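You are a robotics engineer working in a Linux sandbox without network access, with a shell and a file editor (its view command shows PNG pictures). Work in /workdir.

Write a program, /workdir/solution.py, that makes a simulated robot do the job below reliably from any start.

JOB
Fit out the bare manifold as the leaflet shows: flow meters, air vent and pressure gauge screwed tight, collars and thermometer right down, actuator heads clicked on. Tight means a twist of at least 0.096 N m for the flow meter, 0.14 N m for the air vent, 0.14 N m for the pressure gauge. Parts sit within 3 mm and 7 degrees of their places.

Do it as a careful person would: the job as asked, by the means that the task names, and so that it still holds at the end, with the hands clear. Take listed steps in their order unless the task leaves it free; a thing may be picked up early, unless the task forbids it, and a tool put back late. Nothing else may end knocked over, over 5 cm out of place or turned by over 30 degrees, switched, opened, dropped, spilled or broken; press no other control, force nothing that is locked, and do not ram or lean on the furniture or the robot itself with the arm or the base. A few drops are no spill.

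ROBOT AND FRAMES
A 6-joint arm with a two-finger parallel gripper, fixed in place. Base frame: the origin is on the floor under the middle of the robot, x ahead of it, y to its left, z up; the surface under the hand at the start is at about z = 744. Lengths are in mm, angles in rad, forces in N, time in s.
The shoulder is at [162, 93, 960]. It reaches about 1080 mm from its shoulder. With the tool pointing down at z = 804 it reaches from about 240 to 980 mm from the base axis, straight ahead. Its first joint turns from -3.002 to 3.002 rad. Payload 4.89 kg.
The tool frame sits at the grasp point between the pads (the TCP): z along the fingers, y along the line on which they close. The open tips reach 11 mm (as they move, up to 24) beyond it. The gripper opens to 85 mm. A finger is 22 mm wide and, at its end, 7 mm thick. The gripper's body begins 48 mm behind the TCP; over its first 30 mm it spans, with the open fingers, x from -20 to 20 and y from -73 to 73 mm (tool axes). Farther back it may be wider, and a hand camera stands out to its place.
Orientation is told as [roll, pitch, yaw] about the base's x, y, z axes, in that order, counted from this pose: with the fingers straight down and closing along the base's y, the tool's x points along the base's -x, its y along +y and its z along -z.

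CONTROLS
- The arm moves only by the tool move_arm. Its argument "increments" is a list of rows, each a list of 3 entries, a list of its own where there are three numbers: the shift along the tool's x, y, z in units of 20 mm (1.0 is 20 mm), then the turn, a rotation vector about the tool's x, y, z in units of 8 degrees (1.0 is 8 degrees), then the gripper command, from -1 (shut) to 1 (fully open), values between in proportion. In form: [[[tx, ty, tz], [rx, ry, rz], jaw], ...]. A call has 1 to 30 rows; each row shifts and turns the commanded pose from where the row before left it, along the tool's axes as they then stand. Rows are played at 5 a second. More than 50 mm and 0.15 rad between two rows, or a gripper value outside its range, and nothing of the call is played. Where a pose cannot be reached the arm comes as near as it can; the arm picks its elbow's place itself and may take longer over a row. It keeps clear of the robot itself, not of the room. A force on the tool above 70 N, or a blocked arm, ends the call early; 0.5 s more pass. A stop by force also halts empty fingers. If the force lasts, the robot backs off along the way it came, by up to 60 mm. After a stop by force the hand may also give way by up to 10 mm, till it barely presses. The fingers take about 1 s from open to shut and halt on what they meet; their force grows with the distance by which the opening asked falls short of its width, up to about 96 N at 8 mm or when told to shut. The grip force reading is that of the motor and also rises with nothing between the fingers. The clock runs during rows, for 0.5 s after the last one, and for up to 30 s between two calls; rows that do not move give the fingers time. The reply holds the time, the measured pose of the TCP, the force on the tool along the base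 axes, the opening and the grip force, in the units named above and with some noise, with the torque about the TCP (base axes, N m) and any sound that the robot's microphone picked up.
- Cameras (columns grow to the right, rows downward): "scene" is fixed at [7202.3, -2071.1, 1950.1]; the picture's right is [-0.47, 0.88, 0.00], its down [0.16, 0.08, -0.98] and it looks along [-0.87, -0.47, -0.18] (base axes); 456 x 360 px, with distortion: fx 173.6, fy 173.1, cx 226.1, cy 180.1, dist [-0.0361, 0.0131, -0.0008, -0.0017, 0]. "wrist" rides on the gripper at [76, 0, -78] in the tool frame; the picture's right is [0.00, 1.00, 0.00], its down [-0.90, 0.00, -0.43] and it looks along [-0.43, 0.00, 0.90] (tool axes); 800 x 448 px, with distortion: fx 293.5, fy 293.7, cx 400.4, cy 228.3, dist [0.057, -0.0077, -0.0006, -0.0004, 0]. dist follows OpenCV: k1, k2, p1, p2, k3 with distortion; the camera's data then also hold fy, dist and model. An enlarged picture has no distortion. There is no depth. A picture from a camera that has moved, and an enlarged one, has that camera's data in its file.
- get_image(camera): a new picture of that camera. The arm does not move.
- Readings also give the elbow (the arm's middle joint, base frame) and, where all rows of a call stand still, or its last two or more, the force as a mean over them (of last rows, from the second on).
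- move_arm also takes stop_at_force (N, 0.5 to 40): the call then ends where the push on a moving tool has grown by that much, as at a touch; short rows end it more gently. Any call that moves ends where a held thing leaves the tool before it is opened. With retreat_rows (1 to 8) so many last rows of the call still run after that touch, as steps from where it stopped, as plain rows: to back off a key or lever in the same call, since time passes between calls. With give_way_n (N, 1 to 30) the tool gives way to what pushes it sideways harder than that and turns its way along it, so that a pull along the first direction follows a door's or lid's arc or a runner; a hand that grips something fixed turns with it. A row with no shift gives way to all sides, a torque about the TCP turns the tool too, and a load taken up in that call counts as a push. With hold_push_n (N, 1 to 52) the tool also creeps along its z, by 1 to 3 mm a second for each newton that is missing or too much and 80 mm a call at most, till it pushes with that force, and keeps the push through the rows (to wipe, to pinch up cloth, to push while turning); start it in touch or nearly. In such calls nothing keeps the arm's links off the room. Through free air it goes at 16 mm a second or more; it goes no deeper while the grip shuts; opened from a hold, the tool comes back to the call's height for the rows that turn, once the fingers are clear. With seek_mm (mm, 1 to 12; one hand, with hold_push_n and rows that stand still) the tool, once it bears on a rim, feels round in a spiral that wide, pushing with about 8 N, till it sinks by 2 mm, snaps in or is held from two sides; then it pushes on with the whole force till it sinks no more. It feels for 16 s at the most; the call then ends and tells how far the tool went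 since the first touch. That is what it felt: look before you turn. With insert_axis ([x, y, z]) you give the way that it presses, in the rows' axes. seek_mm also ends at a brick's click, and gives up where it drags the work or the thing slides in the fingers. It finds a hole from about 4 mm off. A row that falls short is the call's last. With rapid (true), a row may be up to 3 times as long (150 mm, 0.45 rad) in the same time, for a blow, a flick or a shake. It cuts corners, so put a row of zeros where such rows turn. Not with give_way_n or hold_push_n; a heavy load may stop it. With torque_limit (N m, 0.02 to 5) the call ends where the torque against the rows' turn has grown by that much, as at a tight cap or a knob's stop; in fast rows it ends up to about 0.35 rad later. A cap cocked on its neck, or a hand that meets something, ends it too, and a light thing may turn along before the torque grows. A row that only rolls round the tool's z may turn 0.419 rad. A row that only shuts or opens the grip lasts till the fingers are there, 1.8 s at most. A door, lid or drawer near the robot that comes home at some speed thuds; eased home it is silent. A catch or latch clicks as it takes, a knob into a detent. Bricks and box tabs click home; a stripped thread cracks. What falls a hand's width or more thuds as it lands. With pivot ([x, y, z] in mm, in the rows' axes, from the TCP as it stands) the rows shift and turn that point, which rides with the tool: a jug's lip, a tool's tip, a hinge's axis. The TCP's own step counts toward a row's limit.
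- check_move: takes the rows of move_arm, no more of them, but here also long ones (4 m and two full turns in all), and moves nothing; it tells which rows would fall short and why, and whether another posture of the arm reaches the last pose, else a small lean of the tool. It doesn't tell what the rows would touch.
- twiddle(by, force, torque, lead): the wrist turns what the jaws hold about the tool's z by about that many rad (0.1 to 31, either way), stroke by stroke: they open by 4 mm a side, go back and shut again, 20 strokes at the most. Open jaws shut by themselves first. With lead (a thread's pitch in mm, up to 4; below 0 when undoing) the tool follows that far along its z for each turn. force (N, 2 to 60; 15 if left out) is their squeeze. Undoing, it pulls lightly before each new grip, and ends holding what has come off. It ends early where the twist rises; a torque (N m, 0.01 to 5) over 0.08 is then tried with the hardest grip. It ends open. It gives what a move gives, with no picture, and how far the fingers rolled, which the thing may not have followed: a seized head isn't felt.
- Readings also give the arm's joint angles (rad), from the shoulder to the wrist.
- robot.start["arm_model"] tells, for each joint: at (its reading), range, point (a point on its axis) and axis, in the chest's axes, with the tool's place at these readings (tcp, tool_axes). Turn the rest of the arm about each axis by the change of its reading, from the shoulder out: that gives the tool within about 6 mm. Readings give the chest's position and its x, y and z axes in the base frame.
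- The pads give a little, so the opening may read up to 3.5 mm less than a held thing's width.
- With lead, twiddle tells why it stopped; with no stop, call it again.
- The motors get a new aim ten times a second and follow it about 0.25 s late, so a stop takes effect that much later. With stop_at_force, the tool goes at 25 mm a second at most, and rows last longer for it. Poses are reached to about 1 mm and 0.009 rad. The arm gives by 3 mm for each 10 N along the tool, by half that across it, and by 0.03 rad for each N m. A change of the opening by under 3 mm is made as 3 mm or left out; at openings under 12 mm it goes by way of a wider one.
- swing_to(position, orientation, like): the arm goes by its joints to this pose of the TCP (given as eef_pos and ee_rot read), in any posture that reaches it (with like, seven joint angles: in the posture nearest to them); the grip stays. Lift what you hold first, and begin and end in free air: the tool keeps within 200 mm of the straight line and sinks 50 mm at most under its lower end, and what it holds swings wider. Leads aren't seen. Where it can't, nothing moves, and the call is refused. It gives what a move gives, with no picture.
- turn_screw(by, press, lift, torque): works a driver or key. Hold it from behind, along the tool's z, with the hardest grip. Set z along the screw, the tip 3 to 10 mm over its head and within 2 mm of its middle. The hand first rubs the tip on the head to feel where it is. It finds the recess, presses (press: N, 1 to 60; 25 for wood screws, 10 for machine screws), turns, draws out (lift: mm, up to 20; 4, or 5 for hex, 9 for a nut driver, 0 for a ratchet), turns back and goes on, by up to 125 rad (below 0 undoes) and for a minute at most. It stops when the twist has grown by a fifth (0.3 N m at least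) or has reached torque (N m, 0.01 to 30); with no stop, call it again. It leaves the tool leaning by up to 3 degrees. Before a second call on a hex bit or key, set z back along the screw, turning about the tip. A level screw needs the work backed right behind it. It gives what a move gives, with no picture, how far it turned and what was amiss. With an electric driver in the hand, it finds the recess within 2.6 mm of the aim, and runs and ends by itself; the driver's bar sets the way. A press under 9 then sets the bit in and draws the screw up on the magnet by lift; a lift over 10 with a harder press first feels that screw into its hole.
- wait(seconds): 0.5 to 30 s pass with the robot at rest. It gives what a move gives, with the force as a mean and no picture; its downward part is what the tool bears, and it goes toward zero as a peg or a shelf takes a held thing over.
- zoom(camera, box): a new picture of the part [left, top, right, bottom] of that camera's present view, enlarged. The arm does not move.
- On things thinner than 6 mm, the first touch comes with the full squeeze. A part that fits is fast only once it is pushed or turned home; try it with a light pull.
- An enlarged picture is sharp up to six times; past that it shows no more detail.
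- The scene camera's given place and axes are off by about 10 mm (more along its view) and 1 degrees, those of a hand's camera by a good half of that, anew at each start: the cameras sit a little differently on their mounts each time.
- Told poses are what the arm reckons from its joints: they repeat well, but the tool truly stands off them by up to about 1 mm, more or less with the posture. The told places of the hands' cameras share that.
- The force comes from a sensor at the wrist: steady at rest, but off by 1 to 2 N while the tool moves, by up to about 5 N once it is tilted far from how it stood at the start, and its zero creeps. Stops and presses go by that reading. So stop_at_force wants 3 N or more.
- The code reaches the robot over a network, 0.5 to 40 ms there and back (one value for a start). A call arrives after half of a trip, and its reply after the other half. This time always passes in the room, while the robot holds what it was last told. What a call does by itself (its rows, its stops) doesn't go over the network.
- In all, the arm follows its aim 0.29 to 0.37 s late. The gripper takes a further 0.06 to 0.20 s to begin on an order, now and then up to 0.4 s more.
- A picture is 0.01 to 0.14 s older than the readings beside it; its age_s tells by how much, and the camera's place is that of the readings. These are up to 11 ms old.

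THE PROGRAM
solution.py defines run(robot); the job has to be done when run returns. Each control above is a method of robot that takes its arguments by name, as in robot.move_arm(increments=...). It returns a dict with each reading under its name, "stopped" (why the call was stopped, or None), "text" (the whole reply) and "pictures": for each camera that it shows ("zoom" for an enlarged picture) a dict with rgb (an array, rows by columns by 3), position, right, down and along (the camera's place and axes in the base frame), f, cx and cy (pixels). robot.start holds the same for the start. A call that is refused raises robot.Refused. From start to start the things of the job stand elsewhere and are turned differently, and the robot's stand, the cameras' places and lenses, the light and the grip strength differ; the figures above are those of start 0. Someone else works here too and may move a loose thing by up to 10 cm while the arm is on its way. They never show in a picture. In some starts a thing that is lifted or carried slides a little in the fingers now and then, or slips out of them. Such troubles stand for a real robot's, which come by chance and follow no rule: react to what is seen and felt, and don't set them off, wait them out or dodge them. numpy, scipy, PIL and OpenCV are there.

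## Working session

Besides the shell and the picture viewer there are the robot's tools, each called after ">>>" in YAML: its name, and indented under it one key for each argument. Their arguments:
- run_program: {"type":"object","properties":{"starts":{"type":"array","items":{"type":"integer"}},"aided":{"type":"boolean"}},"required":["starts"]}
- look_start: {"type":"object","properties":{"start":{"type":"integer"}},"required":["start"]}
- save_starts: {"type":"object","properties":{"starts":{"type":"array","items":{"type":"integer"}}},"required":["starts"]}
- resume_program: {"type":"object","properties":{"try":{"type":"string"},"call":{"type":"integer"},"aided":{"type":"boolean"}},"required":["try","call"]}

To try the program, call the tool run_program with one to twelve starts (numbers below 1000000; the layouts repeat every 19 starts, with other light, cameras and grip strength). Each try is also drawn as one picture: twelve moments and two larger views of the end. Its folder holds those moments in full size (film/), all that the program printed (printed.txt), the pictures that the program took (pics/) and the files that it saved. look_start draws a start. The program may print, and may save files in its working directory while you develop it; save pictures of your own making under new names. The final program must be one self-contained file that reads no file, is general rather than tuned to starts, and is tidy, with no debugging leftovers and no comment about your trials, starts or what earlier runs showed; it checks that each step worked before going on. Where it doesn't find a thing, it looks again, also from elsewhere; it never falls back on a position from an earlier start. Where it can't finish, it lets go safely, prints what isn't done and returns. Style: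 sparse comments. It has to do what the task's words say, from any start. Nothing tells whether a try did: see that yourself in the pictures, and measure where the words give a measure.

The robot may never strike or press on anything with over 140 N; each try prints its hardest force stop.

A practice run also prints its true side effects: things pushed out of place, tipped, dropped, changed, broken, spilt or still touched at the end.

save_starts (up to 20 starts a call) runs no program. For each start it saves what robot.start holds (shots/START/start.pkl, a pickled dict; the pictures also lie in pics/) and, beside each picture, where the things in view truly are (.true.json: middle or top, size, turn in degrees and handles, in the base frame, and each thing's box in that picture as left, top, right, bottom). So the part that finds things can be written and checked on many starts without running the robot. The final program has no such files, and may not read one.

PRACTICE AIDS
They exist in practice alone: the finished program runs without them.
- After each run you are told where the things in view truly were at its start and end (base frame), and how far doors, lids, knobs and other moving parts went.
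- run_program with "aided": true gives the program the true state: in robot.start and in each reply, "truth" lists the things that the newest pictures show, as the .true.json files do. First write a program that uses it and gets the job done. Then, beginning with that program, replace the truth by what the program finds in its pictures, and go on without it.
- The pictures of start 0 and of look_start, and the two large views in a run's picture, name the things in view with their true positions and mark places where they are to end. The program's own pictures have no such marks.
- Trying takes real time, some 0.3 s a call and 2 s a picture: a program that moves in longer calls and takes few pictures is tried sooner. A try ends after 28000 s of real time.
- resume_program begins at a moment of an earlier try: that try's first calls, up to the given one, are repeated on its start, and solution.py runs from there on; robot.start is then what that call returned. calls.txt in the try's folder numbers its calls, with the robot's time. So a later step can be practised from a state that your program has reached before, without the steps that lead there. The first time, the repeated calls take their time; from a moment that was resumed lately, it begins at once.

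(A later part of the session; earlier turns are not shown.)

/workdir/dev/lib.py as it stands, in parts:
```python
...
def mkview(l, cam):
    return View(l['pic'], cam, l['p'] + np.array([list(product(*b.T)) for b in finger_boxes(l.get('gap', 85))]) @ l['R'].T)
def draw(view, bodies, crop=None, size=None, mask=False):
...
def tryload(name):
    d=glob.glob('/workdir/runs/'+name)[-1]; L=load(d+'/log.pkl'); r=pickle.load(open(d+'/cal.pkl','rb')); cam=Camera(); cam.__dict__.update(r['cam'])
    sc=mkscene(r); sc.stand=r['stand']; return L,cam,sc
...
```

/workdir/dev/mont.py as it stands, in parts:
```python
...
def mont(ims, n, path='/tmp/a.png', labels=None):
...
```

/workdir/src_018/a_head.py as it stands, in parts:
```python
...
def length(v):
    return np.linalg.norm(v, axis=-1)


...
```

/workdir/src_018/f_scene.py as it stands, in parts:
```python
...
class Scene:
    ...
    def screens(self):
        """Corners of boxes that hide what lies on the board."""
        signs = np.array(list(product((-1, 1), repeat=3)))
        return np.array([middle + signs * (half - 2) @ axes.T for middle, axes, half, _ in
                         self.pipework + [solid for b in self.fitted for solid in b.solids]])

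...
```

>>> resume_program:
  try: "020_start57"
  call: 481

```text
start 57: the program ran to its end; ended at 721 s after 3 calls; force stops 0; side effects: none; picture: runs/021_start57/film.png
truly, at the start (base frame, mm): locking collar middle [759.0, -70.0, 751.0], turned -146.0 degrees; locking collar middle [648.0, -105.0, 751.0], turned -118.0 degrees; locking collar middle [778.0, -188.0, 751.0], turned -122.0 degrees; dial thermometer middle [271.0, -448.0, 761.0], turned -123.0 degrees; flow meter middle [569.0, -132.0, 798.0], turned -126.0 degrees; actuator head middle [174.0, -582.0, 771.0], turned -125.0 degrees; flow meter middle [622.0, -170.0, 798.0], turned -126.0 degrees; actuator head middle [270.0, -631.0, 764.0], turned 125.0 degrees; flow meter middle [675.0, -209.0, 798.0], turned -126.0 degrees; actuator head middle [349.0, -690.0, 764.0], turned 132.0 degrees; air vent middle [429.0, -580.0, 798.0], turned -121.0 degrees; pressure gauge middle [368.0, -543.0, 783.0], turned -121.0 degrees; gauge block middle [368.0, -543.0, 758.0], turned -31.0 degrees; flow meter block middle [622.0, -170.0, 758.0], turned -36.0 degrees
truly, at the end (base frame, mm): locking collar middle [572.0, -364.0, 872.0], turned 158.0 degrees; locking collar middle [503.0, -444.0, 872.0], turned 150.0 degrees; locking collar middle [537.0, -403.0, 872.0], turned -175.0 degrees; dial thermometer middle [611.0, -320.0, 863.0], turned -63.0 degrees; flow meter middle [503.0, -444.0, 880.0], turned 159.0 degrees; actuator head middle [174.0, -582.0, 771.0], turned -125.0 degrees; flow meter middle [538.0, -404.0, 880.0], turned 166.0 degrees; actuator head middle [270.0, -631.0, 764.0], turned 125.0 degrees; flow meter middle [573.0, -364.0, 880.0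], turned 173.0 degrees; actuator head middle [349.0, -690.0, 764.0], turned 132.0 degrees; air vent middle [462.0, -491.0, 879.0], turned -161.0 degrees; pressure gauge middle [387.0, -430.0, 835.0], turned -179.0 degrees; flow meter block middle [622.0, -170.0, 758.0], turned -36.0 degrees; leaflet middle [842.0, -442.0, 881.0], turned -154.0 degrees; gauge block middle [368.0, -544.0, 758.0], turned -31.0 degrees
clock: 719.1
eef_pos: [666.8, -316.6, 905.3]
ee_rot: [-0.012, 1.033, 0.03]
contact_force: [-2.4, 1.6, -2.7]
torque: [-0.14, 0.16, 0.26]
finger_gap: 40.5
grasp_force: 0.1
joint angles: [-0.517, 1.361, 0.0, 0.049, 0.452, 2.044, -0.304]
elbow: [424.9, -199.0, 1048.0]
out of reach, approached as far as the arm can: row 4 (row 4: joint 3 at its end (1 is at the shoulder); short by 3.0 mm and 0.0 rad)
joints allow a turn about the tool's z of: [3.316, -2.618]
chest position: [-0.0, 0.1, 959.9]
chest axes: [[1.0, 0.0, 0.0], [0.0, 1.0, 0.0], [0.0, 0.0, 1.0]]
tilt 59.18900065975718 roll -0.3032363969274311 False (array([ 874.44, -307.46, 1029.25]), array([0.49, 0.87, 0.  ]), array([ 0.5 , -0.28, -0.82]))
would fall short: row 1, 2, 3, 4, 5 (row 1: joint 3 at its end (1 is at the shoulder); short by 12.0 mm and 0.0 rad; no clear posture reaches the last pose from here; it does with the tool turned by [-0.175, -0.384, 0.314] rad about the base axes)
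5 [array([ 677.95, -316.11,  911.96]), array([ 689.11, -315.62,  918.62]), array([ 700.26, -315.13,  925.28]), array([ 711.42, -314.64,  931.93]), array([ 722.57, -314.15,  938.59])]
clock: 720.0
eef_pos: [666.9, -316.8, 905.7]
ee_rot: [-0.012, 1.033, 0.03]
contact_force: [-2.1, 2.0, -2.6]
torque: [-0.15, 0.15, 0.31]
finger_gap: 40.5
grasp_force: 0.0
joint angles: [-0.515, 1.375, 0.0, 0.019, 0.436, 2.046, -0.304]
elbow: [426.0, -199.1, 1043.0]
out of reach, approached as far as the arm can: row 1 (row 1: joint 3 at its end (1 is at the shoulder); short by 12.0 mm and 0.0 rad)
joints allow a turn about the tool's z of: [3.316, -2.618]
chest position: [-0.0, 0.1, 959.9]
chest axes: [[1.0, 0.0, 0.0], [0.0, 1.0, 0.0], [0.0, 0.0, 1.0]]
5 [array([ 678.05, -316.31,  912.36]), array([ 689.21, -315.82,  919.02]), array([ 700.36, -315.33,  925.68]), array([ 711.52, -314.84,  932.33]), array([ 722.67, -314.35,  938.99])]
clock: 720.8
eef_pos: [667.9, -315.6, 907.0]
ee_rot: [-0.014, 1.031, 0.03]
contact_force: [-1.7, 1.6, -2.5]
torque: [-0.12, 0.16, 0.25]
finger_gap: 40.5
grasp_force: 0.0
joint angles: [-0.513, 1.374, 0.0, 0.019, 0.438, 2.044, -0.304]
elbow: [426.0, -198.9, 1043.9]
out of reach, approached as far as the arm can: row 1 (row 1: joint 3 at its end (1 is at the shoulder); short by 12.0 mm and 0.0 rad)
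joints allow a turn about the tool's z of: [3.316, -2.618]
chest position: [-0.0, 0.1, 959.9]
chest axes: [[1.0, 0.0, 0.0], [0.0, 1.0, 0.0], [0.0, 0.0, 1.0]]
```

```bash
cd /workdir && grep -l -E "left the|leaves the tool|no longer" runs/01[0-8]*/log.txt; grep -E "left the|leaves the tool" runs/01[0-8]*/log.txt | cut -c1-230 | head -30
```

```text
runs/014_start38/log.txt
runs/014_start42/log.txt
runs/014_start53/log.txt
runs/014_start55/log.txt
runs/017_start53/log.txt
runs/018_start45/log.txt
runs/018_start46/log.txt
runs/018_start52/log.txt
runs/014_start38/log.txt: 562  817.3       mv 8 [464.4, -339.9, 908.8] q6 -0.06 F [-1.   0.3 -0.4] Tz -0.02 gap 20.9 0 stopped in row 5: the held thing left the tool
runs/014_start38/log.txt: 562  818.6 !! press_head stopped in row 5: the held thing left the tool; the commanded pose is now the measured one
runs/014_start38/log.txt: 562  818.6 !! finish stopped in row 5: the held thing left the tool; the commanded pose is now the measured one
runs/014_start53/log.txt: 297  411.2       mv 22 [714.7, -309.6, 972.1] q6 -0.72 F [ 0.3  0.1 -0.6] Tz 0.02 gap 28.4 0 heard: thud, thud stopped in row 19: the held thing left the tool
runs/014_start53/log.txt: 297  415.5 !! bring stopped in row 19: the held thing left the tool; the commanded pose is now the measured one
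runs/014_start55/log.txt: 335  511.5       mv 6 [763.2, -263.7, 809.6] q6 -0.73 F [-1.  -0.3 -5.8] Tz 0.0 gap 27.5 0 stopped in row 6: the held thing left the tool
runs/014_start55/log.txt: 335  513.2 !! pick stopped in row 6: the held thing left the tool; the commanded pose is now the measured one
runs/017_start53/log.txt: 582  881.0       mv 30 [394.8, -500.8, 921.4] q6 -0.84 F [ 0.1  0.8 -0.1] Tz 0.06 gap 0.0 11 heard: thud stopped in row 11: the held thing left the tool
runs/017_start53/log.txt: 582  883.7 !! bring stopped in row 11: the held thing left the tool; the commanded pose is now the measured one
runs/018_start45/log.txt: 601  929.1       mv 5 [438.5, -444.6, 885.7] q6 -0.04 F [1.5 0.5 1.4] Tz 0.0 gap 18.9 7 stopped in row 5: the held thing left the tool
runs/018_start52/log.txt: 615  924.0       mv 3 [441.1, -391.1, 905.7] q6 -0.05 F [0.6 0.5 0.6] Tz -0.02 gap 19.0 0 stops so far: 1, the hardest at 70 N stopped in row 3: the held thing left the tool
```

```bash
cd /workdir && grep -h -E "out of reach|keeps clear|blocked" runs/019*/log.txt | sed -e 's/  */ /g' | cut -c1-220 | awk '{k=$5 $6 $7; if (!(substr(k,1,4) in s)) {s[substr(k,1,4)]=1; print}}' | head -30; echo; grep -B2 -h "fell short" runs/019_start54/log.txt | sed -e 's/  */ /g' | cut -c1-220 | head -12;  grep -B3 -h "fell short" runs/019_start47/log.txt | sed -e 's/  */ /g' | cut -c1-220 | head -12
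```

```text
 367 546.8 mv 2 [794.6, -258.7, 935.2] q6 -0.53 F [-1.1 0. -1.4] Tz -0.12 gap 85.2 0 out of reach, approached as far as the arm can: row 1 (row 1: joint 3 at its end (1 is at the shoulder); short
 421 675.1 mv 2 [793.9, -259.1, 935.4] q6 -0.53 F [-0.5 -0.3 -0.8] Tz -0.14 gap 85.2 0 out of reach, approached as far as the arm can: row 1 (row 1: joint 3 at its end (1 is at the shoulder); short
 758 1077.3 mv 17 [211.0, -205.9, 1014.3] q6 -1.55 F [-0.6 0.7 -0.7] Tz -0.09 gap 85.1 0 out of reach, approached as far as the arm can: row 16 (row 16: the arm would meet the robot's body; short by 
 834 1438.7 mv 6 [298.9, -747.2, 932.8] q6 -0.77 F [-0.5 -1. -3.4] Tz -0.01 gap 8.2 0 out of reach, approached as far as the arm can: row 3 (row 3: joint 3 at its end (1 is at the shoulder); short
 836 1440.7 mv 6 [301.5, -747.0, 937.4] q6 -0.77 F [-0.9 -1. -3.7] Tz -0.06 gap 8.2 0 out of reach, approached as far as the arm can: row 1 (row 1: joint 3 at its end (1 is at the shoulder); short

 758 1077.3 mv 17 [211.0, -205.9, 1014.3] q6 -1.55 F [-0.6 0.7 -0.7] Tz -0.09 gap 85.1 0 out of reach, approached as far as the arm can: row 16 (row 16: the arm would meet the robot's body; short by 
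 759 1081.3 mv 3 [211.1, -206.0, 1014.4] q6 -1.55 F [-0.9 0.5 -0.6] Tz -0.07 gap 85.1 0 out of reach, approached as far as the arm can: row 1 (row 1: the arm would meet the robot's body; short by 1.
 759 1082.2 !! search the arm fell short of its pose
--
 817 1172.2 mv 17 [211.4, -206.7, 1014.3] q6 -1.56 F [ 0.1 0.4 -0.9] Tz -0.14 gap 85.1 0 out of reach, approached as far as the arm can: row 16 (row 16: the arm would meet the robot's body; short by 
 818 1176.0 mv 3 [211.2, -206.5, 1014.5] q6 -1.56 F [-0.1 0.9 -0.9] Tz -0.15 gap 85.1 0 out of reach, approached as far as the arm can: row 2 (row 2: the arm would meet the robot's body; short by 1.
 818 1177.1 !! search the arm fell short of its pose
--
 876 1267.2 mv 17 [211.0, -206.6, 1014.1] q6 -1.53 F [-0.4 1. -0.5] Tz -0.12 gap 85.1 0 out of reach, approached as far as the arm can: row 16 (row 16: the arm would meet the robot's body; short by 
 877 1271.0 mv 2 [211.0, -206.5, 1014.1] q6 -1.53 F [-0.5 1. -0.8] Tz -0.11 gap 85.1 0 out of reach, approached as far as the arm can: row 1 (row 1: the arm would meet the robot's body; short by 1.
 877 1271.9 !! search the arm fell short of its pose
 642 973.6 mv 1 [557.7, -542.6, 793.1] q6 0.52 F [-0.9 0.3 1.5] Tz -0.07 gap 39.1 22
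 643 974.9 mv 10 [552.2, -574.0, 834.9] q6 0.51 F [ -0.4 -2.4 -13.3] Tz -0.1 gap 38.9 22
 644 977.5 mv 2 [552.7, -575.1, 842.4] q6 0.50 F [-0.6 -3.6 -6.4] Tz -0.12 gap 38.9 22
 644 978.5 !! pick the arm fell short of its pose
```

```bash
cd /workdir/runs && for d in 020_*; do echo -n "$d: "; awk '$4=="get_image" && $1>70 {printf "%s ", $1} $4=="zoom" {z++} END {print " zooms", z}' $d/calls.txt; done; cd ..; ./lg 019_start56 150 260 'mv|pic' | cut -c1-150 | head -70
```

```text
020_start57:  zooms 52
020_start58:  zooms 64
020_start59: 311 315 319 323 327 348 352 356 360 364  zooms 74
020_start60:  zooms 70
020_start61:  zooms 69
020_start62:  zooms 66
020_start63: 367 371 375 379 383  zooms 66
020_start64:  zooms 63
020_start65:  zooms 65
020_start66:  zooms 66
020_start67: 370 374 378 382 386  zooms 74
020_start68: 571 575 579 583 587  zooms 74
 156 253.3 < stroke 0.01
 161 264.2 < stroke 0.04
 167 278.3 < stroke 0.00
 175 290.7 < stroke 0.20
 175 290.7 < screw_in True
 177 293.8 < finish True
 179 294.8 < seen_over 0.16
 179 294.8 > fit_part [flow meter 1]
 187 303.4 < inspect [<meter [693.7 -256.1 799.7] lean 0 az 167 s0.54 err [0.7 0.9 -0.3] tilt 0> [V32 V33]]
 194 317.1 > bring 
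 198 324.9 !! bring TEST DROP
 198 324.9 > recover 
 208 338.5 < seen_over None
 208 338.5 > search [flow meter [539.3 -449.9 936.6]]
 229 359.5 <collar [779.7 -292.1 753.7] lean 0 az 107 s0.76 err [0.7 -0.1 0.7] tilt 0>
 229 359.5 <collar [786. -199.4 754.1] lean 0 az 96 s0.75 err [-0. 0.6 1.1] tilt 0>
 229 359.5 <gauge [321.9 -594.8 784.3] lean 0 az 96 s0.69 err [0.9 0.2 0.3] tilt 0>
 229 359.5 <thermometer [267.1 -551.7 770.2] lean 0 az 29 s0.68 err [1.1 0.3 0.2] tilt 0>
 229 359.5 <collar [695.8 -129.9 754. ] lean 0 az 42 s0.64 err [-0.2 0.1 1. ] tilt 0>
 229 359.5 <head [526.4 -708.4 766.4] lean 95 az -169 s0.51 err [1.4 0.6 0.4] tilt 90>
 229 359.5 <head [162.2 -530.1 766.5] lean 87 az -179 s0.49 err [1.2 -0.1 0.5] tilt 90>
 229 359.5 <head [274.9 -739.1 766. ] lean 89 az -20 s0.44 err [0.9 -0.1 0. ] tilt 90>
 229 359.5 <vent [376.8 -637.8 798.9] lean 0 az 68 s0.43 err [0.8 0.2 -0.1] tilt 0>
 229 359.5 <meter [660.2 -201.2 799.8] lean 0 az 93 s0.58 err [0.2 0.8 -0.2] tilt 0>
 229 359.5 <meter [529.1 -424.4 773.7] lean 94 az -50 s0.48 err [1.1 0.6 -0.3] tilt 95>
 229 359.5 <collar [779.7 -292.1 753.7] lean 0 az 107 s0.76 err [0.7 -0.1 0.7] tilt 0>
 229 359.5 <collar [786. -199.4 754.1] lean 0 az 96 s0.75 err [-0. 0.6 1.1] tilt 0>
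 229 359.5 <gauge [321.9 -594.8 784.3] lean 0 az 96 s0.69 err [0.9 0.2 0.3] tilt 0>
 229 359.5 <thermometer [267.1 -551.7 770.2] lean 0 az 29 s0.68 err [1.1 0.3 0.2] tilt 0>
 229 359.5 <collar [695.8 -129.9 754. ] lean 0 az 42 s0.64 err [-0.2 0.1 1. ] tilt 0>
 229 359.5 <head [526.4 -708.4 766.4] lean 95 az -169 s0.51 err [1.4 0.6 0.4] tilt 90>
 229 359.5 <head [162.2 -530.1 766.5] lean 87 az -179 s0.49 err [1.2 -0.1 0.5] tilt 90>
 229 359.5 <head [274.9 -739.1 766. ] lean 89 az -20 s0.44 err [0.9 -0.1 0. ] tilt 90>
 229 359.5 <vent [376.8 -637.8 798.9] lean 0 az 68 s0.43 err [0.8 0.2 -0.1] tilt 0>
 229 359.5 <meter [660.2 -201.2 799.8] lean 0 az 93 s0.58 err [0.2 0.8 -0.2] tilt 0>
 229 359.5 <meter [529.1 -424.4 773.7] lean 94 az -50 s0.48 err [1.1 0.6 -0.3] tilt 95>
 237 372.1 < inspect [<meter [529. -424.4 773.2] lean 95 az -50 s0.53 err [1. 0.6 -0.8] tilt 95> [V42 V43]]
 237 372.1 > recover 
 247 394.6 < seen_over None
 255 404.9 < inspect [<meter [529. -424.4 773.4] lean 95 az -50 s0.53 err [1. 0.6 -0.6] tilt 95> [V46 V47]]
 255 404.9 > recover 
```

```bash
cd /workdir && for a in "56 230 260" "40 204 290" "40 704 790" "47 60 130" "47 475 520" "47 926 980" "54 640 760" "38 70 130" "44 751 900"; do set -- $a; echo "== $a"; ./lg 019_start$1 $2 $3 'mv|pic|^ *[0-9]+ +[0-9.]+ +<[a-z]' | cut -c1-150 | head -14; done; cat dev/mont.py dev/t13.py
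```

```text
== 56 230 260
 237 372.1 < inspect [<meter [529. -424.4 773.2] lean 95 az -50 s0.53 err [1. 0.6 -0.8] tilt 95> [V42 V43]]
 237 372.1 > recover 
 247 394.6 < seen_over None
 255 404.9 < inspect [<meter [529. -424.4 773.4] lean 95 az -50 s0.53 err [1. 0.6 -0.6] tilt 95> [V46 V47]]
 255 404.9 > recover 
== 40 204 290
 204 291.4 !! bring TEST DROP
 204 291.4 > recover 
 206 294.5 > search [flow meter [616.7 -313.3 876.7]]
 235 325.4 < inspect [<meter [657. -356.9 763.9] lean 91 az -79 s0.53 err [-0. 0.1 0.9] tilt 92> [V45 V46]]
 240 344.8 > lay_down 
 253 361.5 < inspect [<meter [810. -214. 744.1] lean 95 az -105 s0.64 err [-0. 0. -0.9] tilt 95> [V47 V48]]
 260 377.1 > bring 
 264 384.0 < find_in_hand <meter [624.1 -470.4 893.3] lean 0 az -164 s0.47 err [0.1 -0.4 0.3] tilt 1>
 264 384.0 > enter 
 275 405.0 < stroke 0.01
 280 412.4 < stroke 0.02
 285 420.1 < stroke 0.00
 290 428.1 < stroke 0.03
== 40 704 790
 704 1134.9 !! bring TEST DROP
 704 1134.9 > recover 
 706 1138.5 > search [thermometer [264.8 -578.8 845.5]]
 735 1170.3 < inspect [<thermometer [263.8 -580.3 747.4] lean 173 az 91 s0.48 err [-1.2 -1.3 -5.6] tilt 0> [V115 V116]]
 735 1170.3 > recover 
 745 1184.7 < inspect [<thermometer [263.6 -580.7 746.3] lean 173 az 90 s0.52 err [-1.4 -1.7 -6.7] tilt 0> [V117 V118]]
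 745 1184.7 > recover 
 755 1198.9 < inspect [<thermometer [263.5 -580.6 746.7] lean 172 az 84 s0.51 err [-1.5 -1.6 -6.3] tilt 0> [V119 V120]]
 755 1198.9 > recover 
 765 1213.2 < inspect [<thermometer [263.5 -580.6 746.7] lean 173 az 85 s0.50 err [-1.5 -1.6 -6.3] tilt 0> [V121 V122]]
 765 1213.2 > recover 
 775 1227.5 < inspect [<thermometer [263.5 -580.5 746.9] lean 173 az 84 s0.50 err [-1.5 -1.5 -6.1] tilt 0> [V123 V124]]
 775 1227.5 > recover 
 785 1241.8 < inspect [<thermometer [263.4 -580.7 746.4] lean 173 az 84 s0.52 err [-1.6 -1.7 -6.6] tilt 0> [V125 V126]]
== 47 60 130
 64 56.8 > fit_part [flow meter 0]
 72 92.5 < inspect [<meter [798.1 -258.9 801.7] lean 0 az 154 s0.60 err [0.1 -0.9 -0.3] tilt 0> [V17 V18]]
 79 106.1 > bring 
 83 112.6 !! bring TEST DROP
 83 112.6 > recover 
 85 115.4 > search [flow meter [738.7 -343.5 939.1]]
 114 148.0 < inspect [<meter [788. -303.1 760. ] lean 95 az -34 s0.59 err [0. -0.1 0. ] tilt 95> [V25 V26]]
 114 148.0 > recover 
 124 163.8 < inspect [<meter [788. -303.3 760.2] lean 95 az -34 s0.59 err [0. -0.3 0.2] tilt 95> [V27 V28]]
 124 163.8 > recover 
== 47 475 520
 475 723.3 !! bring TEST DROP
 475 723.3 > recover 
 477 726.1 > search [air vent [554.6 -619.5 939.5]]
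 506 757.8 < inspect [<vent [665.5 -535.5 764.7] lean 88 az 45 s0.50 err [-0.5 -0.5 -0.3] tilt 88> [V103 V104]]
 506 757.8 > recover 
 514 771.9 < inspect [<vent [665.6 -535.6 764.6] lean 87 az 45 s0.50 err [-0.4 -0.6 -0.4] tilt 88> [V105 V106]]
 514 771.9 > recover 
== 47 926 980
 926 1363.6 !! bring TEST DROP
 926 1363.6 > recover 
 928 1366.7 > search [actuator head [504.4 -469.4 938.9]]
 957 1395.8 < inspect [<head [446.4 -698.6 768.8] lean 91 az -147 s0.74 err [-0.6 -0.6 -0.2] tilt 91> [V186 V187]]
 964 1410.1 > bring 
 969 1420.2 < find_in_hand <head [555.5 -408.1 871. ] lean 2 az -156 s0.76 err [-0.5 -0.1 0. ] tilt 2>
 969 1420.2 > enter 
 970 1423.3 > push_home 
 979 1433.7 < finish True
== 54 640 760
 646 935.7 < stroke 1.01
 646 935.7 < screw_in True
 648 938.6 < finish True
 650 939.7 < seen_over 0.54
 650 939.7 > fit_part [pressure gauge 4]
 658 948.4 < inspect [<gauge [268.6 -508.6 780.7] lean 0 az -144 s0.79 err [-1.4 -0.6 -0.3] tilt 0> [V96 V97]]
 665 960.4 > bring 
 669 967.2 !! bring TEST DROP
 669 967.2 > recover 
 679 979.4 < seen_over None
 679 979.4 > search [pressure gauge [312. -449.3 882.4]]
 697 997.8 short row 2, 3 (row 2: the arm can't take that pose from this posture; short by 9.0 mm and 0.017 rad; no clear posture reaches the last pos
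 698 997.8 short row 2, 3 (row 2: the arm can't take that pose from this posture; short by 9.0 mm and 0.017 rad; no clear posture reaches the last pos
 699 997.8 short row 3, 4 (row 3: the arm can't take that pose from this posture; short by 15.0 mm and 0.035 rad; no clear posture reaches the last po
== 38 70 130
 74 100.7 > bring 
 78 106.0 !! bring TEST DROP
 78 106.0 > recover 
 80 109.7 > search [flow meter [644.9 -255.8 933.8]]
 109 141.7 < inspect [<meter [636.8 -121.4 754.4] lean 94 az -57 s0.56 err [0.8 -0.4 -0.6] tilt 95> [V24 V25]]
 116 157.4 > lay_down 
 129 172.7 < inspect [<meter [717.3 -147. 754.9] lean 95 az -101 s0.53 err [0.3 -0. -0.1] tilt 95> [V27 V28]]
== 44 751 900
 751 1031.2 !! bring TEST DROP
 751 1031.2 > recover 
 761 1044.8 < seen_over None
 761 1044.8 > search [pressure gauge [409.5 -315.9 891. ]]
 779 1062.9 short row 2, 3 (row 2: the arm can't take that pose from this posture; short by 40.0 mm and 0.122 rad; no clear posture reaches the last p
 780 1062.9 short row 3, 4 (row 3: the arm can't take that pose from this posture; short by 53.0 mm and 0.105 rad; no clear posture reaches the last p
 781 1062.9 short row 2, 3 (row 2: the arm can't take that pose from this posture; short by 38.0 mm and 0.105 rad; no clear posture reaches the last p
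 782 1062.9 short row 3, 4 (row 3: the arm can't take that pose from this posture; short by 53.0 mm and 0.105 rad; no clear posture reaches the last p
 794 1077.3 < inspect [<gauge [396.4 -389. 765.9] lean 55 az -180 s0.29 err [16.4 0. -11.1] tilt 124> [V138 V139]]
 801 1092.8 > bring 
 805 1098.5 < find_in_hand <gauge [413.5 -303.8 868.9] lean 3 az -87 s0.46 err [-0.5 2.2 -22.1] tilt 180>
 809 1100.7 < find_in_hand <gauge [413.7 -305.2 870.2] lean 0 az -135 s0.44 err [-0.3 0.8 -21.8] tilt 177>
 809 1100.7 > enter 
 819 1129.7 < stroke 0.01
import cv2, numpy as np
def mont(ims, n, path='/tmp/a.png', labels=None):
    ims=[np.ascontiguousarray(i).copy() for i in ims]
    if labels is not None:
        for i,l in zip(ims,labels): cv2.putText(i,str(l),(5,20),0,0.6,(0,255,0),2)
    h=max(i.shape[0] for i in ims); w=max(i.shape[1] for i in ims)
    ims=[np.pad(i,((0,h-i.shape[0]),(0,w-i.shape[1]),(0,0))) for i in ims]
    while len(ims)%n: ims.append(np.zeros_like(ims[0]))
    cv2.imwrite(path,np.vstack([np.hstack(ims[i:i+n]) for i in range(0,len(ims),n)])[:,:,::-1])
from lib import *
import sys,time
r=pickle.load(open('/workdir/runs/014_start%s/cal.pkl'%sys.argv[1],'rb')); rng=np.random.default_rng(int(sys.argv[1]))
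where=sys.argv[2]
class A:
    opening=85
    def can_follow(s,*a): return True
steps=[(s,i) for s,k in KINDS.items() for i in k.mouths]
for n in (1,4,6,7,8,10):
    shape,idx=steps[n]; out=[]
    for rep in range(int(sys.argv[3])):
        sc=mkscene(r); sc.stand=r['stand']; sc.fitted=[sc.seat(*s) for s in steps[:n]]
        arm=A(); p=sc.at(0,-100,300); arm.aim=Pose(p,pointing(bearing(p))); P=Planner(arm,sc)
        while 1:
            lean=rng.choice({METER:[92],COLLAR:[0,0,90],VENT:[88],GAUGE:[52,90,180],THERMOMETER:[60,92,180],HEAD:[90]}[shape])*DEG
            xy=(rng.uniform(-165,165),rng.uniform(-140,45)) if where=='b' else (rng.uniform(230,400),rng.uniform(-150,60))
            ax=heading(rng.uniform(0,7),lean); foot=sc.at(*xy,18*(where=='b')-shape.lowest(lean)); b=Body(shape,foot,ax,sc.scale); b=b.moved(np.r_[(foot-b.middle)[:2],0])
            if distance(b.skin,sc.pipework).min()>0: break
        sc.loose=[b]; t=time.time(); tg=sc.seat(shape,idx)
        g=P.reach_for(b,P.grasps(b,tg)); k='G'
        if g and any(P.placings(g[0].held,tg,b.width+6,b)): k='D'
        if not g: g=P.reach_for(b,P.snatches(b)); k='S' if g else 'NONE'
        if k in 'GS' and not any(P.lay_downs(g[0].held,[sc.at(280,-60,0)])): k+='-nolay'
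        out.append('%s(%d,%d l%d%s)%.0fs'%(k,*xy,lean/DEG,' t%.0f s%.0f'%(g[0].pose.tilt/DEG,angle(g[0].held.axis,-UP)/DEG) if g else '',time.time()-t))
    print(SHORT[shape],*out,flush=True)
```

```bash
cd /workdir && ./lg 019_start47 980 1030 'mv|pic|short|^ *[0-9]+ +[0-9.]+ +<[a-z]' | cut -c1-150 | head -8; ./lg 019_start54 700 830 'mv|pic|short|^ *[0-9]+ +[0-9.]+ +<[a-z]' | cut -c1-150 | head -12;  ./lg 019_start38 130 330 'mv|pic|short|stroke|^ *[0-9]+ +[0-9.]+ +<[a-z]' | cut -c1-150 | head -24; cat dev/data.py | head -40
```

```text
 981 1434.7 < seen_over 1.13
 981 1434.7 > fit_part [actuator head 6]
 989 1444.3 < inspect [<head [506.3 -570.7 769. ] lean 92 az 136 s0.61 err [0.3 0.3 1. ] tilt 92> [V191 V192]]
 989 1444.3 > recover 
 999 1461.5 < inspect [<head [506.4 -570.9 769.2] lean 92 az 136 s0.62 err [0.4 0.1 1.2] tilt 92> [V193 V194]]
 999 1461.5 > recover 
1009 1478.8 < inspect [<head [506.3 -570.7 768.9] lean 92 az 136 s0.61 err [0.3 0.3 0.9] tilt 92> [V195 V196]]
1009 1478.8 > recover 
 703 1001.0 > search [pressure gauge [211.6 -574.3 742.9]]
 732 1039.3 < inspect [None [V111 V112]]
 732 1039.3 > search [pressure gauge [300.4 -331.6 781.1]]
 759 1082.2 > recover 
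 759 1082.2 > search [pressure gauge [211.6 -574.3 742.9]]
 791 1134.2 < inspect [None [V122 V123]]
 791 1134.2 > search [pressure gauge [300.3 -332. 781.1]]
 818 1177.1 > recover 
 818 1177.1 > search [pressure gauge [211.6 -574.3 742.9]]
 136 188.8 > bring 
 140 196.6 < find_in_hand <meter [572.3 -364.3 904.2] lean 1 az -32 s0.44 err [-0.7 -0.3 1.2] tilt 1>
 140 196.6 > enter 
 164 245.9 < screw_in True
 166 249.6 < finish True
 168 250.6 < seen_over 0.65
 168 250.6 > fit_part [flow meter 1]
 176 260.1 < inspect [None [V32 V33]]
 176 260.1 > search [flow meter [472. -436.4 779.8]]
 205 292.2 < inspect [<meter [569.2 -131.5 798.8] lean 0 az 171 s0.57 err [0.2 -0.5 0.8] tilt 0> [V39 V40]]
 212 306.0 > bring 
 216 313.2 < find_in_hand <meter [538.6 -404.3 903. ] lean 0 az -90 s0.58 err [-0.4 -0.3 1. ] tilt 0>
 216 313.2 > enter 
 263 383.4 < screw_in True
 265 386.4 < finish True
 267 387.4 < seen_over 0.41
 267 387.4 > fit_part [flow meter 2]
 267 387.4 > search [flow meter [725.2 -128.2 743.7]]
 288 408.1 > search [flow meter [275. -614. 743.7]]
 309 434.9 > search [flow meter [454.7 -331.5 743.7]]
import pickle, glob, cv2, numpy as np
from mont import mont
np.set_printoptions(precision=2, suppress=True, linewidth=200)
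SETS = {int(f.split('start')[1].split('/')[0]): f for f in sorted(glob.glob('/workdir/runs/01[0-2]_start*/log.pkl'))}
def load(n):
    f = open(SETS.get(n, n), 'rb'); L = pickle.load(f)
    if isinstance(L, dict):
        L = [L]
        while f.peek(1): L.append(pickle.load(f))
    for l in L:
        if 'pic' in l: l['pic']['rgb'] = cv2.imdecode(l['pic']['rgb'], 1)
    return L
def truth(L):
    out = []
    for l in L[1:]:
        for t in l.get('truth') or []:
            out = [u for u in out if u['name'] != t['name'] or np.linalg.norm(np.array(u['centre']) - t['centre']) > 25] + [t]
    return out
```

```bash
cd /workdir/dev && cat > t18.py <<'EOF'
from lib import *
ims=[];lab=[]
for run,items in {'56':[(42,None)],'40':[(115,None),(116,None)],'47':[(25,None),(103,None),(191,None)],'54':[(111,None),(112,None)],'38':[(32,None),(33,None)],'44':[(138,None),(139,None)]}.items():
    L,cam,sc=tryload('019_start'+run)
    for i,_ in items:
        ims.append(cv2.resize(L[i]['pic']['rgb'],(480,270))[::-1,::-1]); lab.append('%s:%d'%(run,i))
    if run=='40': print(sc.table,[t for t in L[115]['truth'] if 'thermo' in t['name']])
    if run=='54': print(sc.table,[t for t in L[111]['truth'] if 'gauge' in t['name']])
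mont(ims,3,labels=lab)
EOF
python t18.py; grep -E "inspect" ../runs/019_start40/log.txt | sed -n 4,7p | cut -c1-150
```

```text
733.3522097926847 [{'name': 'dial thermometer', 'centre': [264.0, -579.0, 726.0], 'size': [34.0, 34.0, 37.0], 'yaw': -28.0, 'tilt': 0, 'foot_top_z': [707.0, 744.0]}]
742.904817944264 [{'name': 'pressure gauge', 'centre': [334.0, -512.0, 758.0], 'size': [39.0, 39.0, 38.0], 'yaw': -175.0, 'tilt': 51, 'foot_top_z': [726.0, 791.0]}, {'name': 'gauge block', 'centre': [268.0, -509.0, 757.0], 'size': [196.0, 42.0, 28.0], 'yaw': -42.0, 'tilt': 0, 'foot_top_z': [743.0, 771.0]}]
 235  325.4 < inspect [<meter [ 657.  -356.9  763.9] lean 91 az -79 s0.53 err [-0.   0.1  0.9] tilt 92> [V45 V46]] cpu 0.4
 253  361.5 < inspect [<meter [ 810.  -214.   744.1] lean 95 az -105 s0.64 err [-0.   0.  -0.9] tilt 95> [V47 V48]] cpu 0.5
 364  532.5 < inspect [<meter [ 660.2 -283.7  761.2] lean 90 az -123 s0.37 err [ 0.2  0.3 -0.8] tilt 90> [V57 V58]] cpu 0.5
 375  558.4 < inspect [<meter [ 660.3 -283.6  761.4] lean 90 az -123 s0.39 err [ 0.3  0.4 -0.6] tilt 90> [V59 V60]] cpu 0.4
```

View /tmp/a.png

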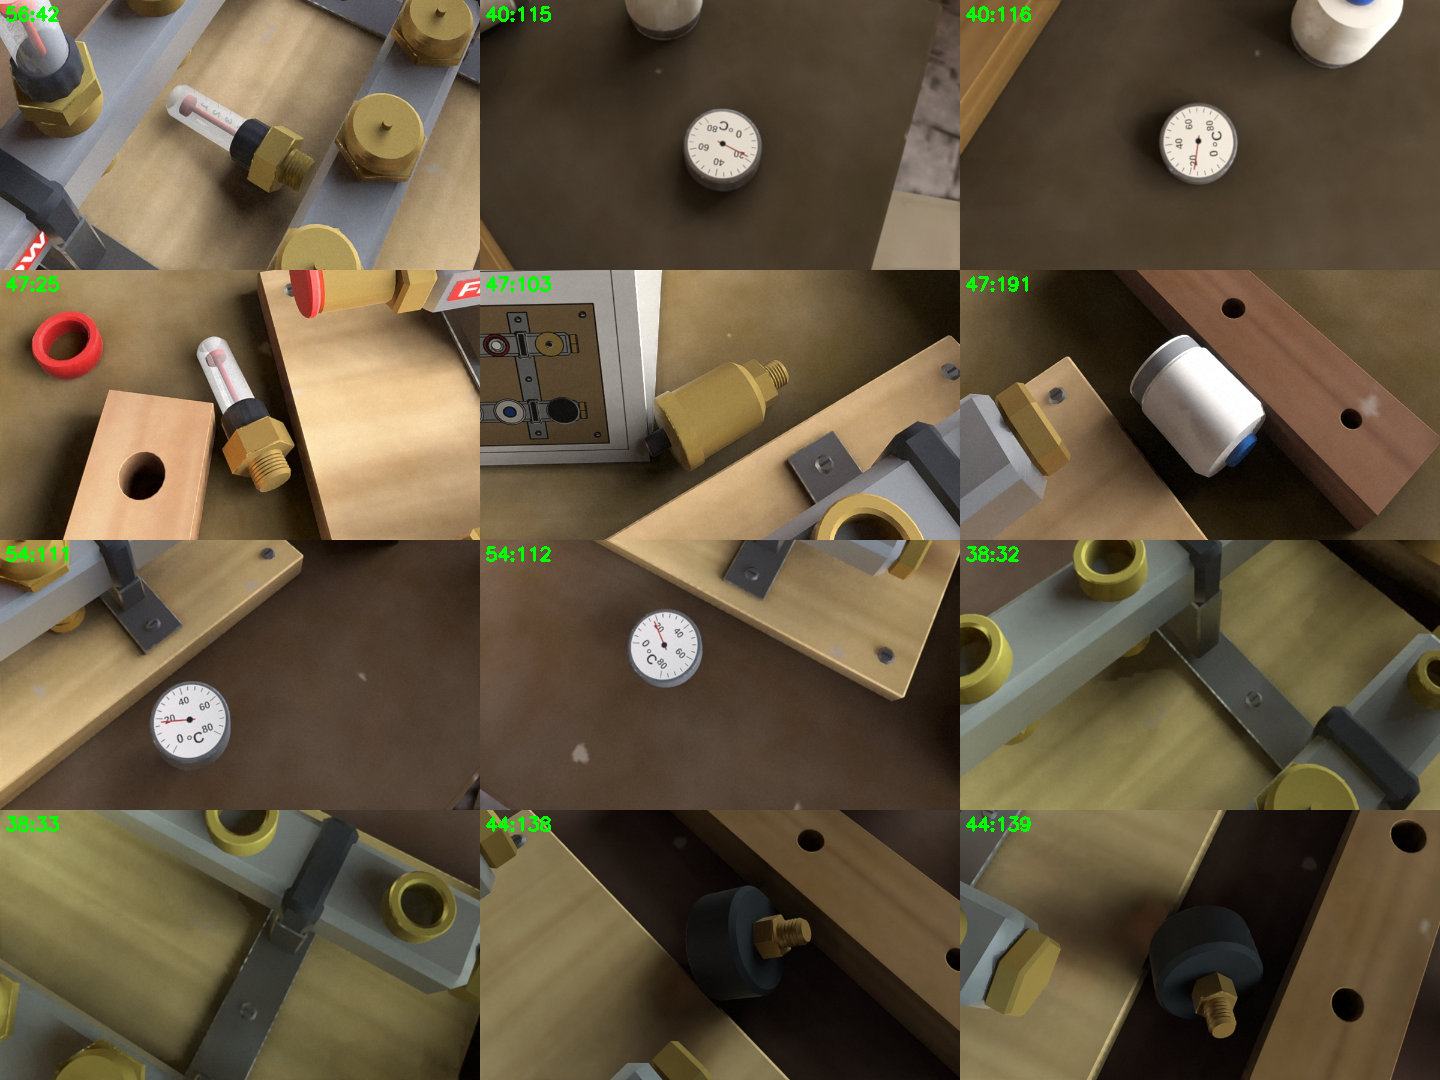

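```bash
cd /workdir && head -c 900 dev/t14.py; echo ....; head -c 900 dev/t15.py; echo ....; head -c 700 dev/t17.py; echo; ./lg 019_start54 679 703 'mv|short' | cut -c1-130 | uniq | head -24; ./lg 019_start38 80 101 'mv|short' | cut -c1-130 | grep -E "pic|meter" | head -12;  ./lg 019_start38 176 200 'mv|short' | cut -c1-130 | grep -E "pic|<meter" | head -12; ./lg 019_start38 267 290 'mv|short' | cut -c1-130 | grep -E "pic|<meter" | head -12
```

```text
from lib import *
L=pickle.load(open('/workdir/runs/015_start6/log.pkl','rb')); ims=[]
for l in L:
    v=View(l['pic'],Camera(),None); R=l['R']; d=unit(l['p']-v.place)@R; ax=0 if abs(d[1])>.7 else 1
    u,z=np.meshgrid(np.arange(-110,110,.25),np.arange(-150,35,.25)); P=l['p']+u[...,None]*R[:,ax]+z[...,None]*R[:,2]
    im=cv2.remap(v.rgb,v.project(P),None,cv2.INTER_CUBIC); im=np.uint8(255*(im/255.)**.6); g=im.copy()
    for a in range(-100,101,20): cv2.line(g,((a+110)*4,0),((a+110)*4,740),(0,255,255)); cv2.putText(im,'xy'[ax]+str(a),((a+110)*4+2,735),0,.45,(0,0,255))
    for a in range(-140,30,20): cv2.line(g,(0,(a+150)*4),(880,(a+150)*4),(0,255,255)); cv2.putText(im,str(a),(0,(a+150)*4-2),0,.45,(0,0,255))
    ims.append(cv2.addWeighted(im,.75,g,.25,0))
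mont(ims,2)
....
import lib,sys
from lib import *
src='''
@lru_cache(maxsize=None)
def hand_points(gap):
    y, tip = gap / 2, tip_reach(gap)
    pads = [(x * (8 if back == 0 else 11), side * (y + out * (7 + back / 4.2)), tip - back)
            for x, side, out, back in product((-1, -.5, 0, .5, 1), (-1, 1), (0, 1), (0, 3, 9, 16, 23, 30, 38))]
    boxes = [*finger_boxes(gap)[[2, 3, 6, 7]], [(-20, -12, -60), (20, 12, -48)],
             [(65, -16, -107), (98, 16, -73)], [(30, -7, -124), (86, 7, -90)],[(-63, -20, -120), (-20, 20, -76)],[(-30,-35,-90),(30,35,-78)]]
    body = [box_points(a, b, 15) for a, b in boxes]
    body.append([39 * heading(a * DEG) - back * UP for a in range(0, 360, 24) for back in range(88, 210, 19)])
    points = np.vstack([pads] + body)
    return points, np.where(np.arange(len(points)) < len(pads), 1., 1.5)
'''
exec(src,lib.__dict__)
m0=lib.mkscene
def mkscene(r):
    sc=m0(r)
   ....
from lib import *
L,cam,sc=tryload('017_start48')
steps=[(s,i) for s,k in KINDS.items() for i in k.mouths]
l=[l for l in L if l['call']==558][0]
p=Pose(np.array([589.4,-728.4,807.3]),l['R']); b,r=arm_points(p)
print(((b-sc.origin)@sc.axes).round().astype(int).tolist())
print('fix',(distance(b,sc.fixtures)-r).round()); print('stand',(distance(b,sc.stand)-r).round())
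for s in steps[:9]:
    d=distance(b,sc.seat(*s).solids)-r; print(SHORT[s[0]],d.min().round(),d.argmin())

 679 979.4 pic 100
 679 979.4 < seen_over None
 679 979.4 > search [pressure gauge [312. -449.3 882.4]]
 684 986.1 pic 101
 688 990.1 pic 102
 692 994.0 pic 103
 696 997.8 pic 104
 703 1001.0 pic 105
 703 1001.0 <head [104.6 -441.4 762.6] lean 91 az 35 s0.60 err [-1.4 -0.4 0.6] tilt 90>
 703 1001.0 <head [358.2 -652.4 769.4] lean 0 az -3 s0.51 err [-1.8 -0.4 0.4] tilt 0>
 703 1001.0 <thermometer [320.1 -312.3 761.3] lean 0 az 31 s0.86 err [-0.9 -0.3 0.3] tilt 0>
 703 1001.0 <head [234.6 -576.4 762.6] lean 91 az 130 s0.46 err [-1.4 -0.4 0.6] tilt 91>
 703 1001.0 <head [104.6 -441.4 762.6] lean 91 az 35 s0.60 err [-1.4 -0.4 0.6] tilt 90>
 703 1001.0 <head [358.2 -652.4 769.4] lean 0 az -3 s0.51 err [-1.8 -0.4 0.4] tilt 0>
 703 1001.0 <thermometer [320.1 -312.3 761.3] lean 0 az 31 s0.86 err [-0.9 -0.3 0.3] tilt 0>
 703 1001.0 <head [234.6 -576.4 762.6] lean 91 az 130 s0.46 err [-1.4 -0.4 0.6] tilt 91>
 703 1001.0 > search [pressure gauge [211.6 -574.3 742.9]]
 80 109.7 > search [flow meter [644.9 -255.8 933.8]]
 85 116.1 pic 19
 89 120.0 pic 20
 93 124.0 pic 21
 97 127.7 pic 22
 101 130.7 pic 23
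 101 130.7 <thermometer [232.3 -456.6 762.5] lean 179 az 79 s0.53 err [-0.7 -0.6 0.5] tilt 180>
 101 130.7 <meter [636.8 -121.5 755. ] lean 95 az -57 s0.52 err [0.8 -0.5 -0. ] tilt 95>
 101 130.7 <meter [569. -131.6 798.9] lean 0 az -111 s0.49 err [-0. -0.6 0.9] tilt 0>
 101 130.7 <meter [472. -436.4 779.8] lean 112 az 162 s0.23 err [-203. -227.4 -18.2] tilt 0>
 101 130.7 <thermometer [232.3 -456.6 762.5] lean 179 az 79 s0.53 err [-0.7 -0.6 0.5] tilt 180>
 101 130.7 <meter [636.8 -121.5 755. ] lean 95 az -57 s0.52 err [0.8 -0.5 -0. ] tilt 95>
 176 260.1 pic 33
 181 266.8 pic 34
 185 270.7 pic 35
 189 274.7 pic 36
 193 278.4 pic 37
 197 281.0 pic 38
 197 281.0 <meter [569. -131.6 798.9] lean 0 az -111 s0.49 err [-0. -0.6 0.9] tilt 0>
 197 281.0 <meter [569. -131.6 798.9] lean 0 az -111 s0.49 err [-0. -0.6 0.9] tilt 0>
 267 387.4 pic 43
 272 393.9 pic 44
 276 397.6 pic 45
 280 401.4 pic 46
 284 405.2 pic 47
 288 408.1 pic 48
```

```bash
cd /workdir/dev && cat > t18.py <<'EOF'
from lib import *
ims=[];lab=[]
for run,items,p in (('38',[19,20,21,22,23],(675,-209,790)),('38',[44,45,46,47,48],(675,-209,790)),('54',[101,102,103,104,105],(334,-512,758))):
    L,cam,sc=tryload('019_start'+run)
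    for i in items:
        v=mkview(L[i],cam); v.screens=np.array([*v.screens,*sc.screens()])
        ims.append(draw(v,[],(np.array(p,float),90),300,True)); lab.append('%s:%d'%(run,i))
    print([(t['name'],t['centre'],t['tilt']) for t in L[items[1]]['truth'] if length(np.array(t['centre'])-p)<60])
mont(ims,5,labels=lab)
EOF
python t18.py
```

```text
[('flow meter', [703.0, -192.0, 776.0], 145)]
[('flow meter', [705.0, -201.0, 776.0], 146)]
[('pressure gauge', [334.0, -512.0, 758.0], 51)]
```

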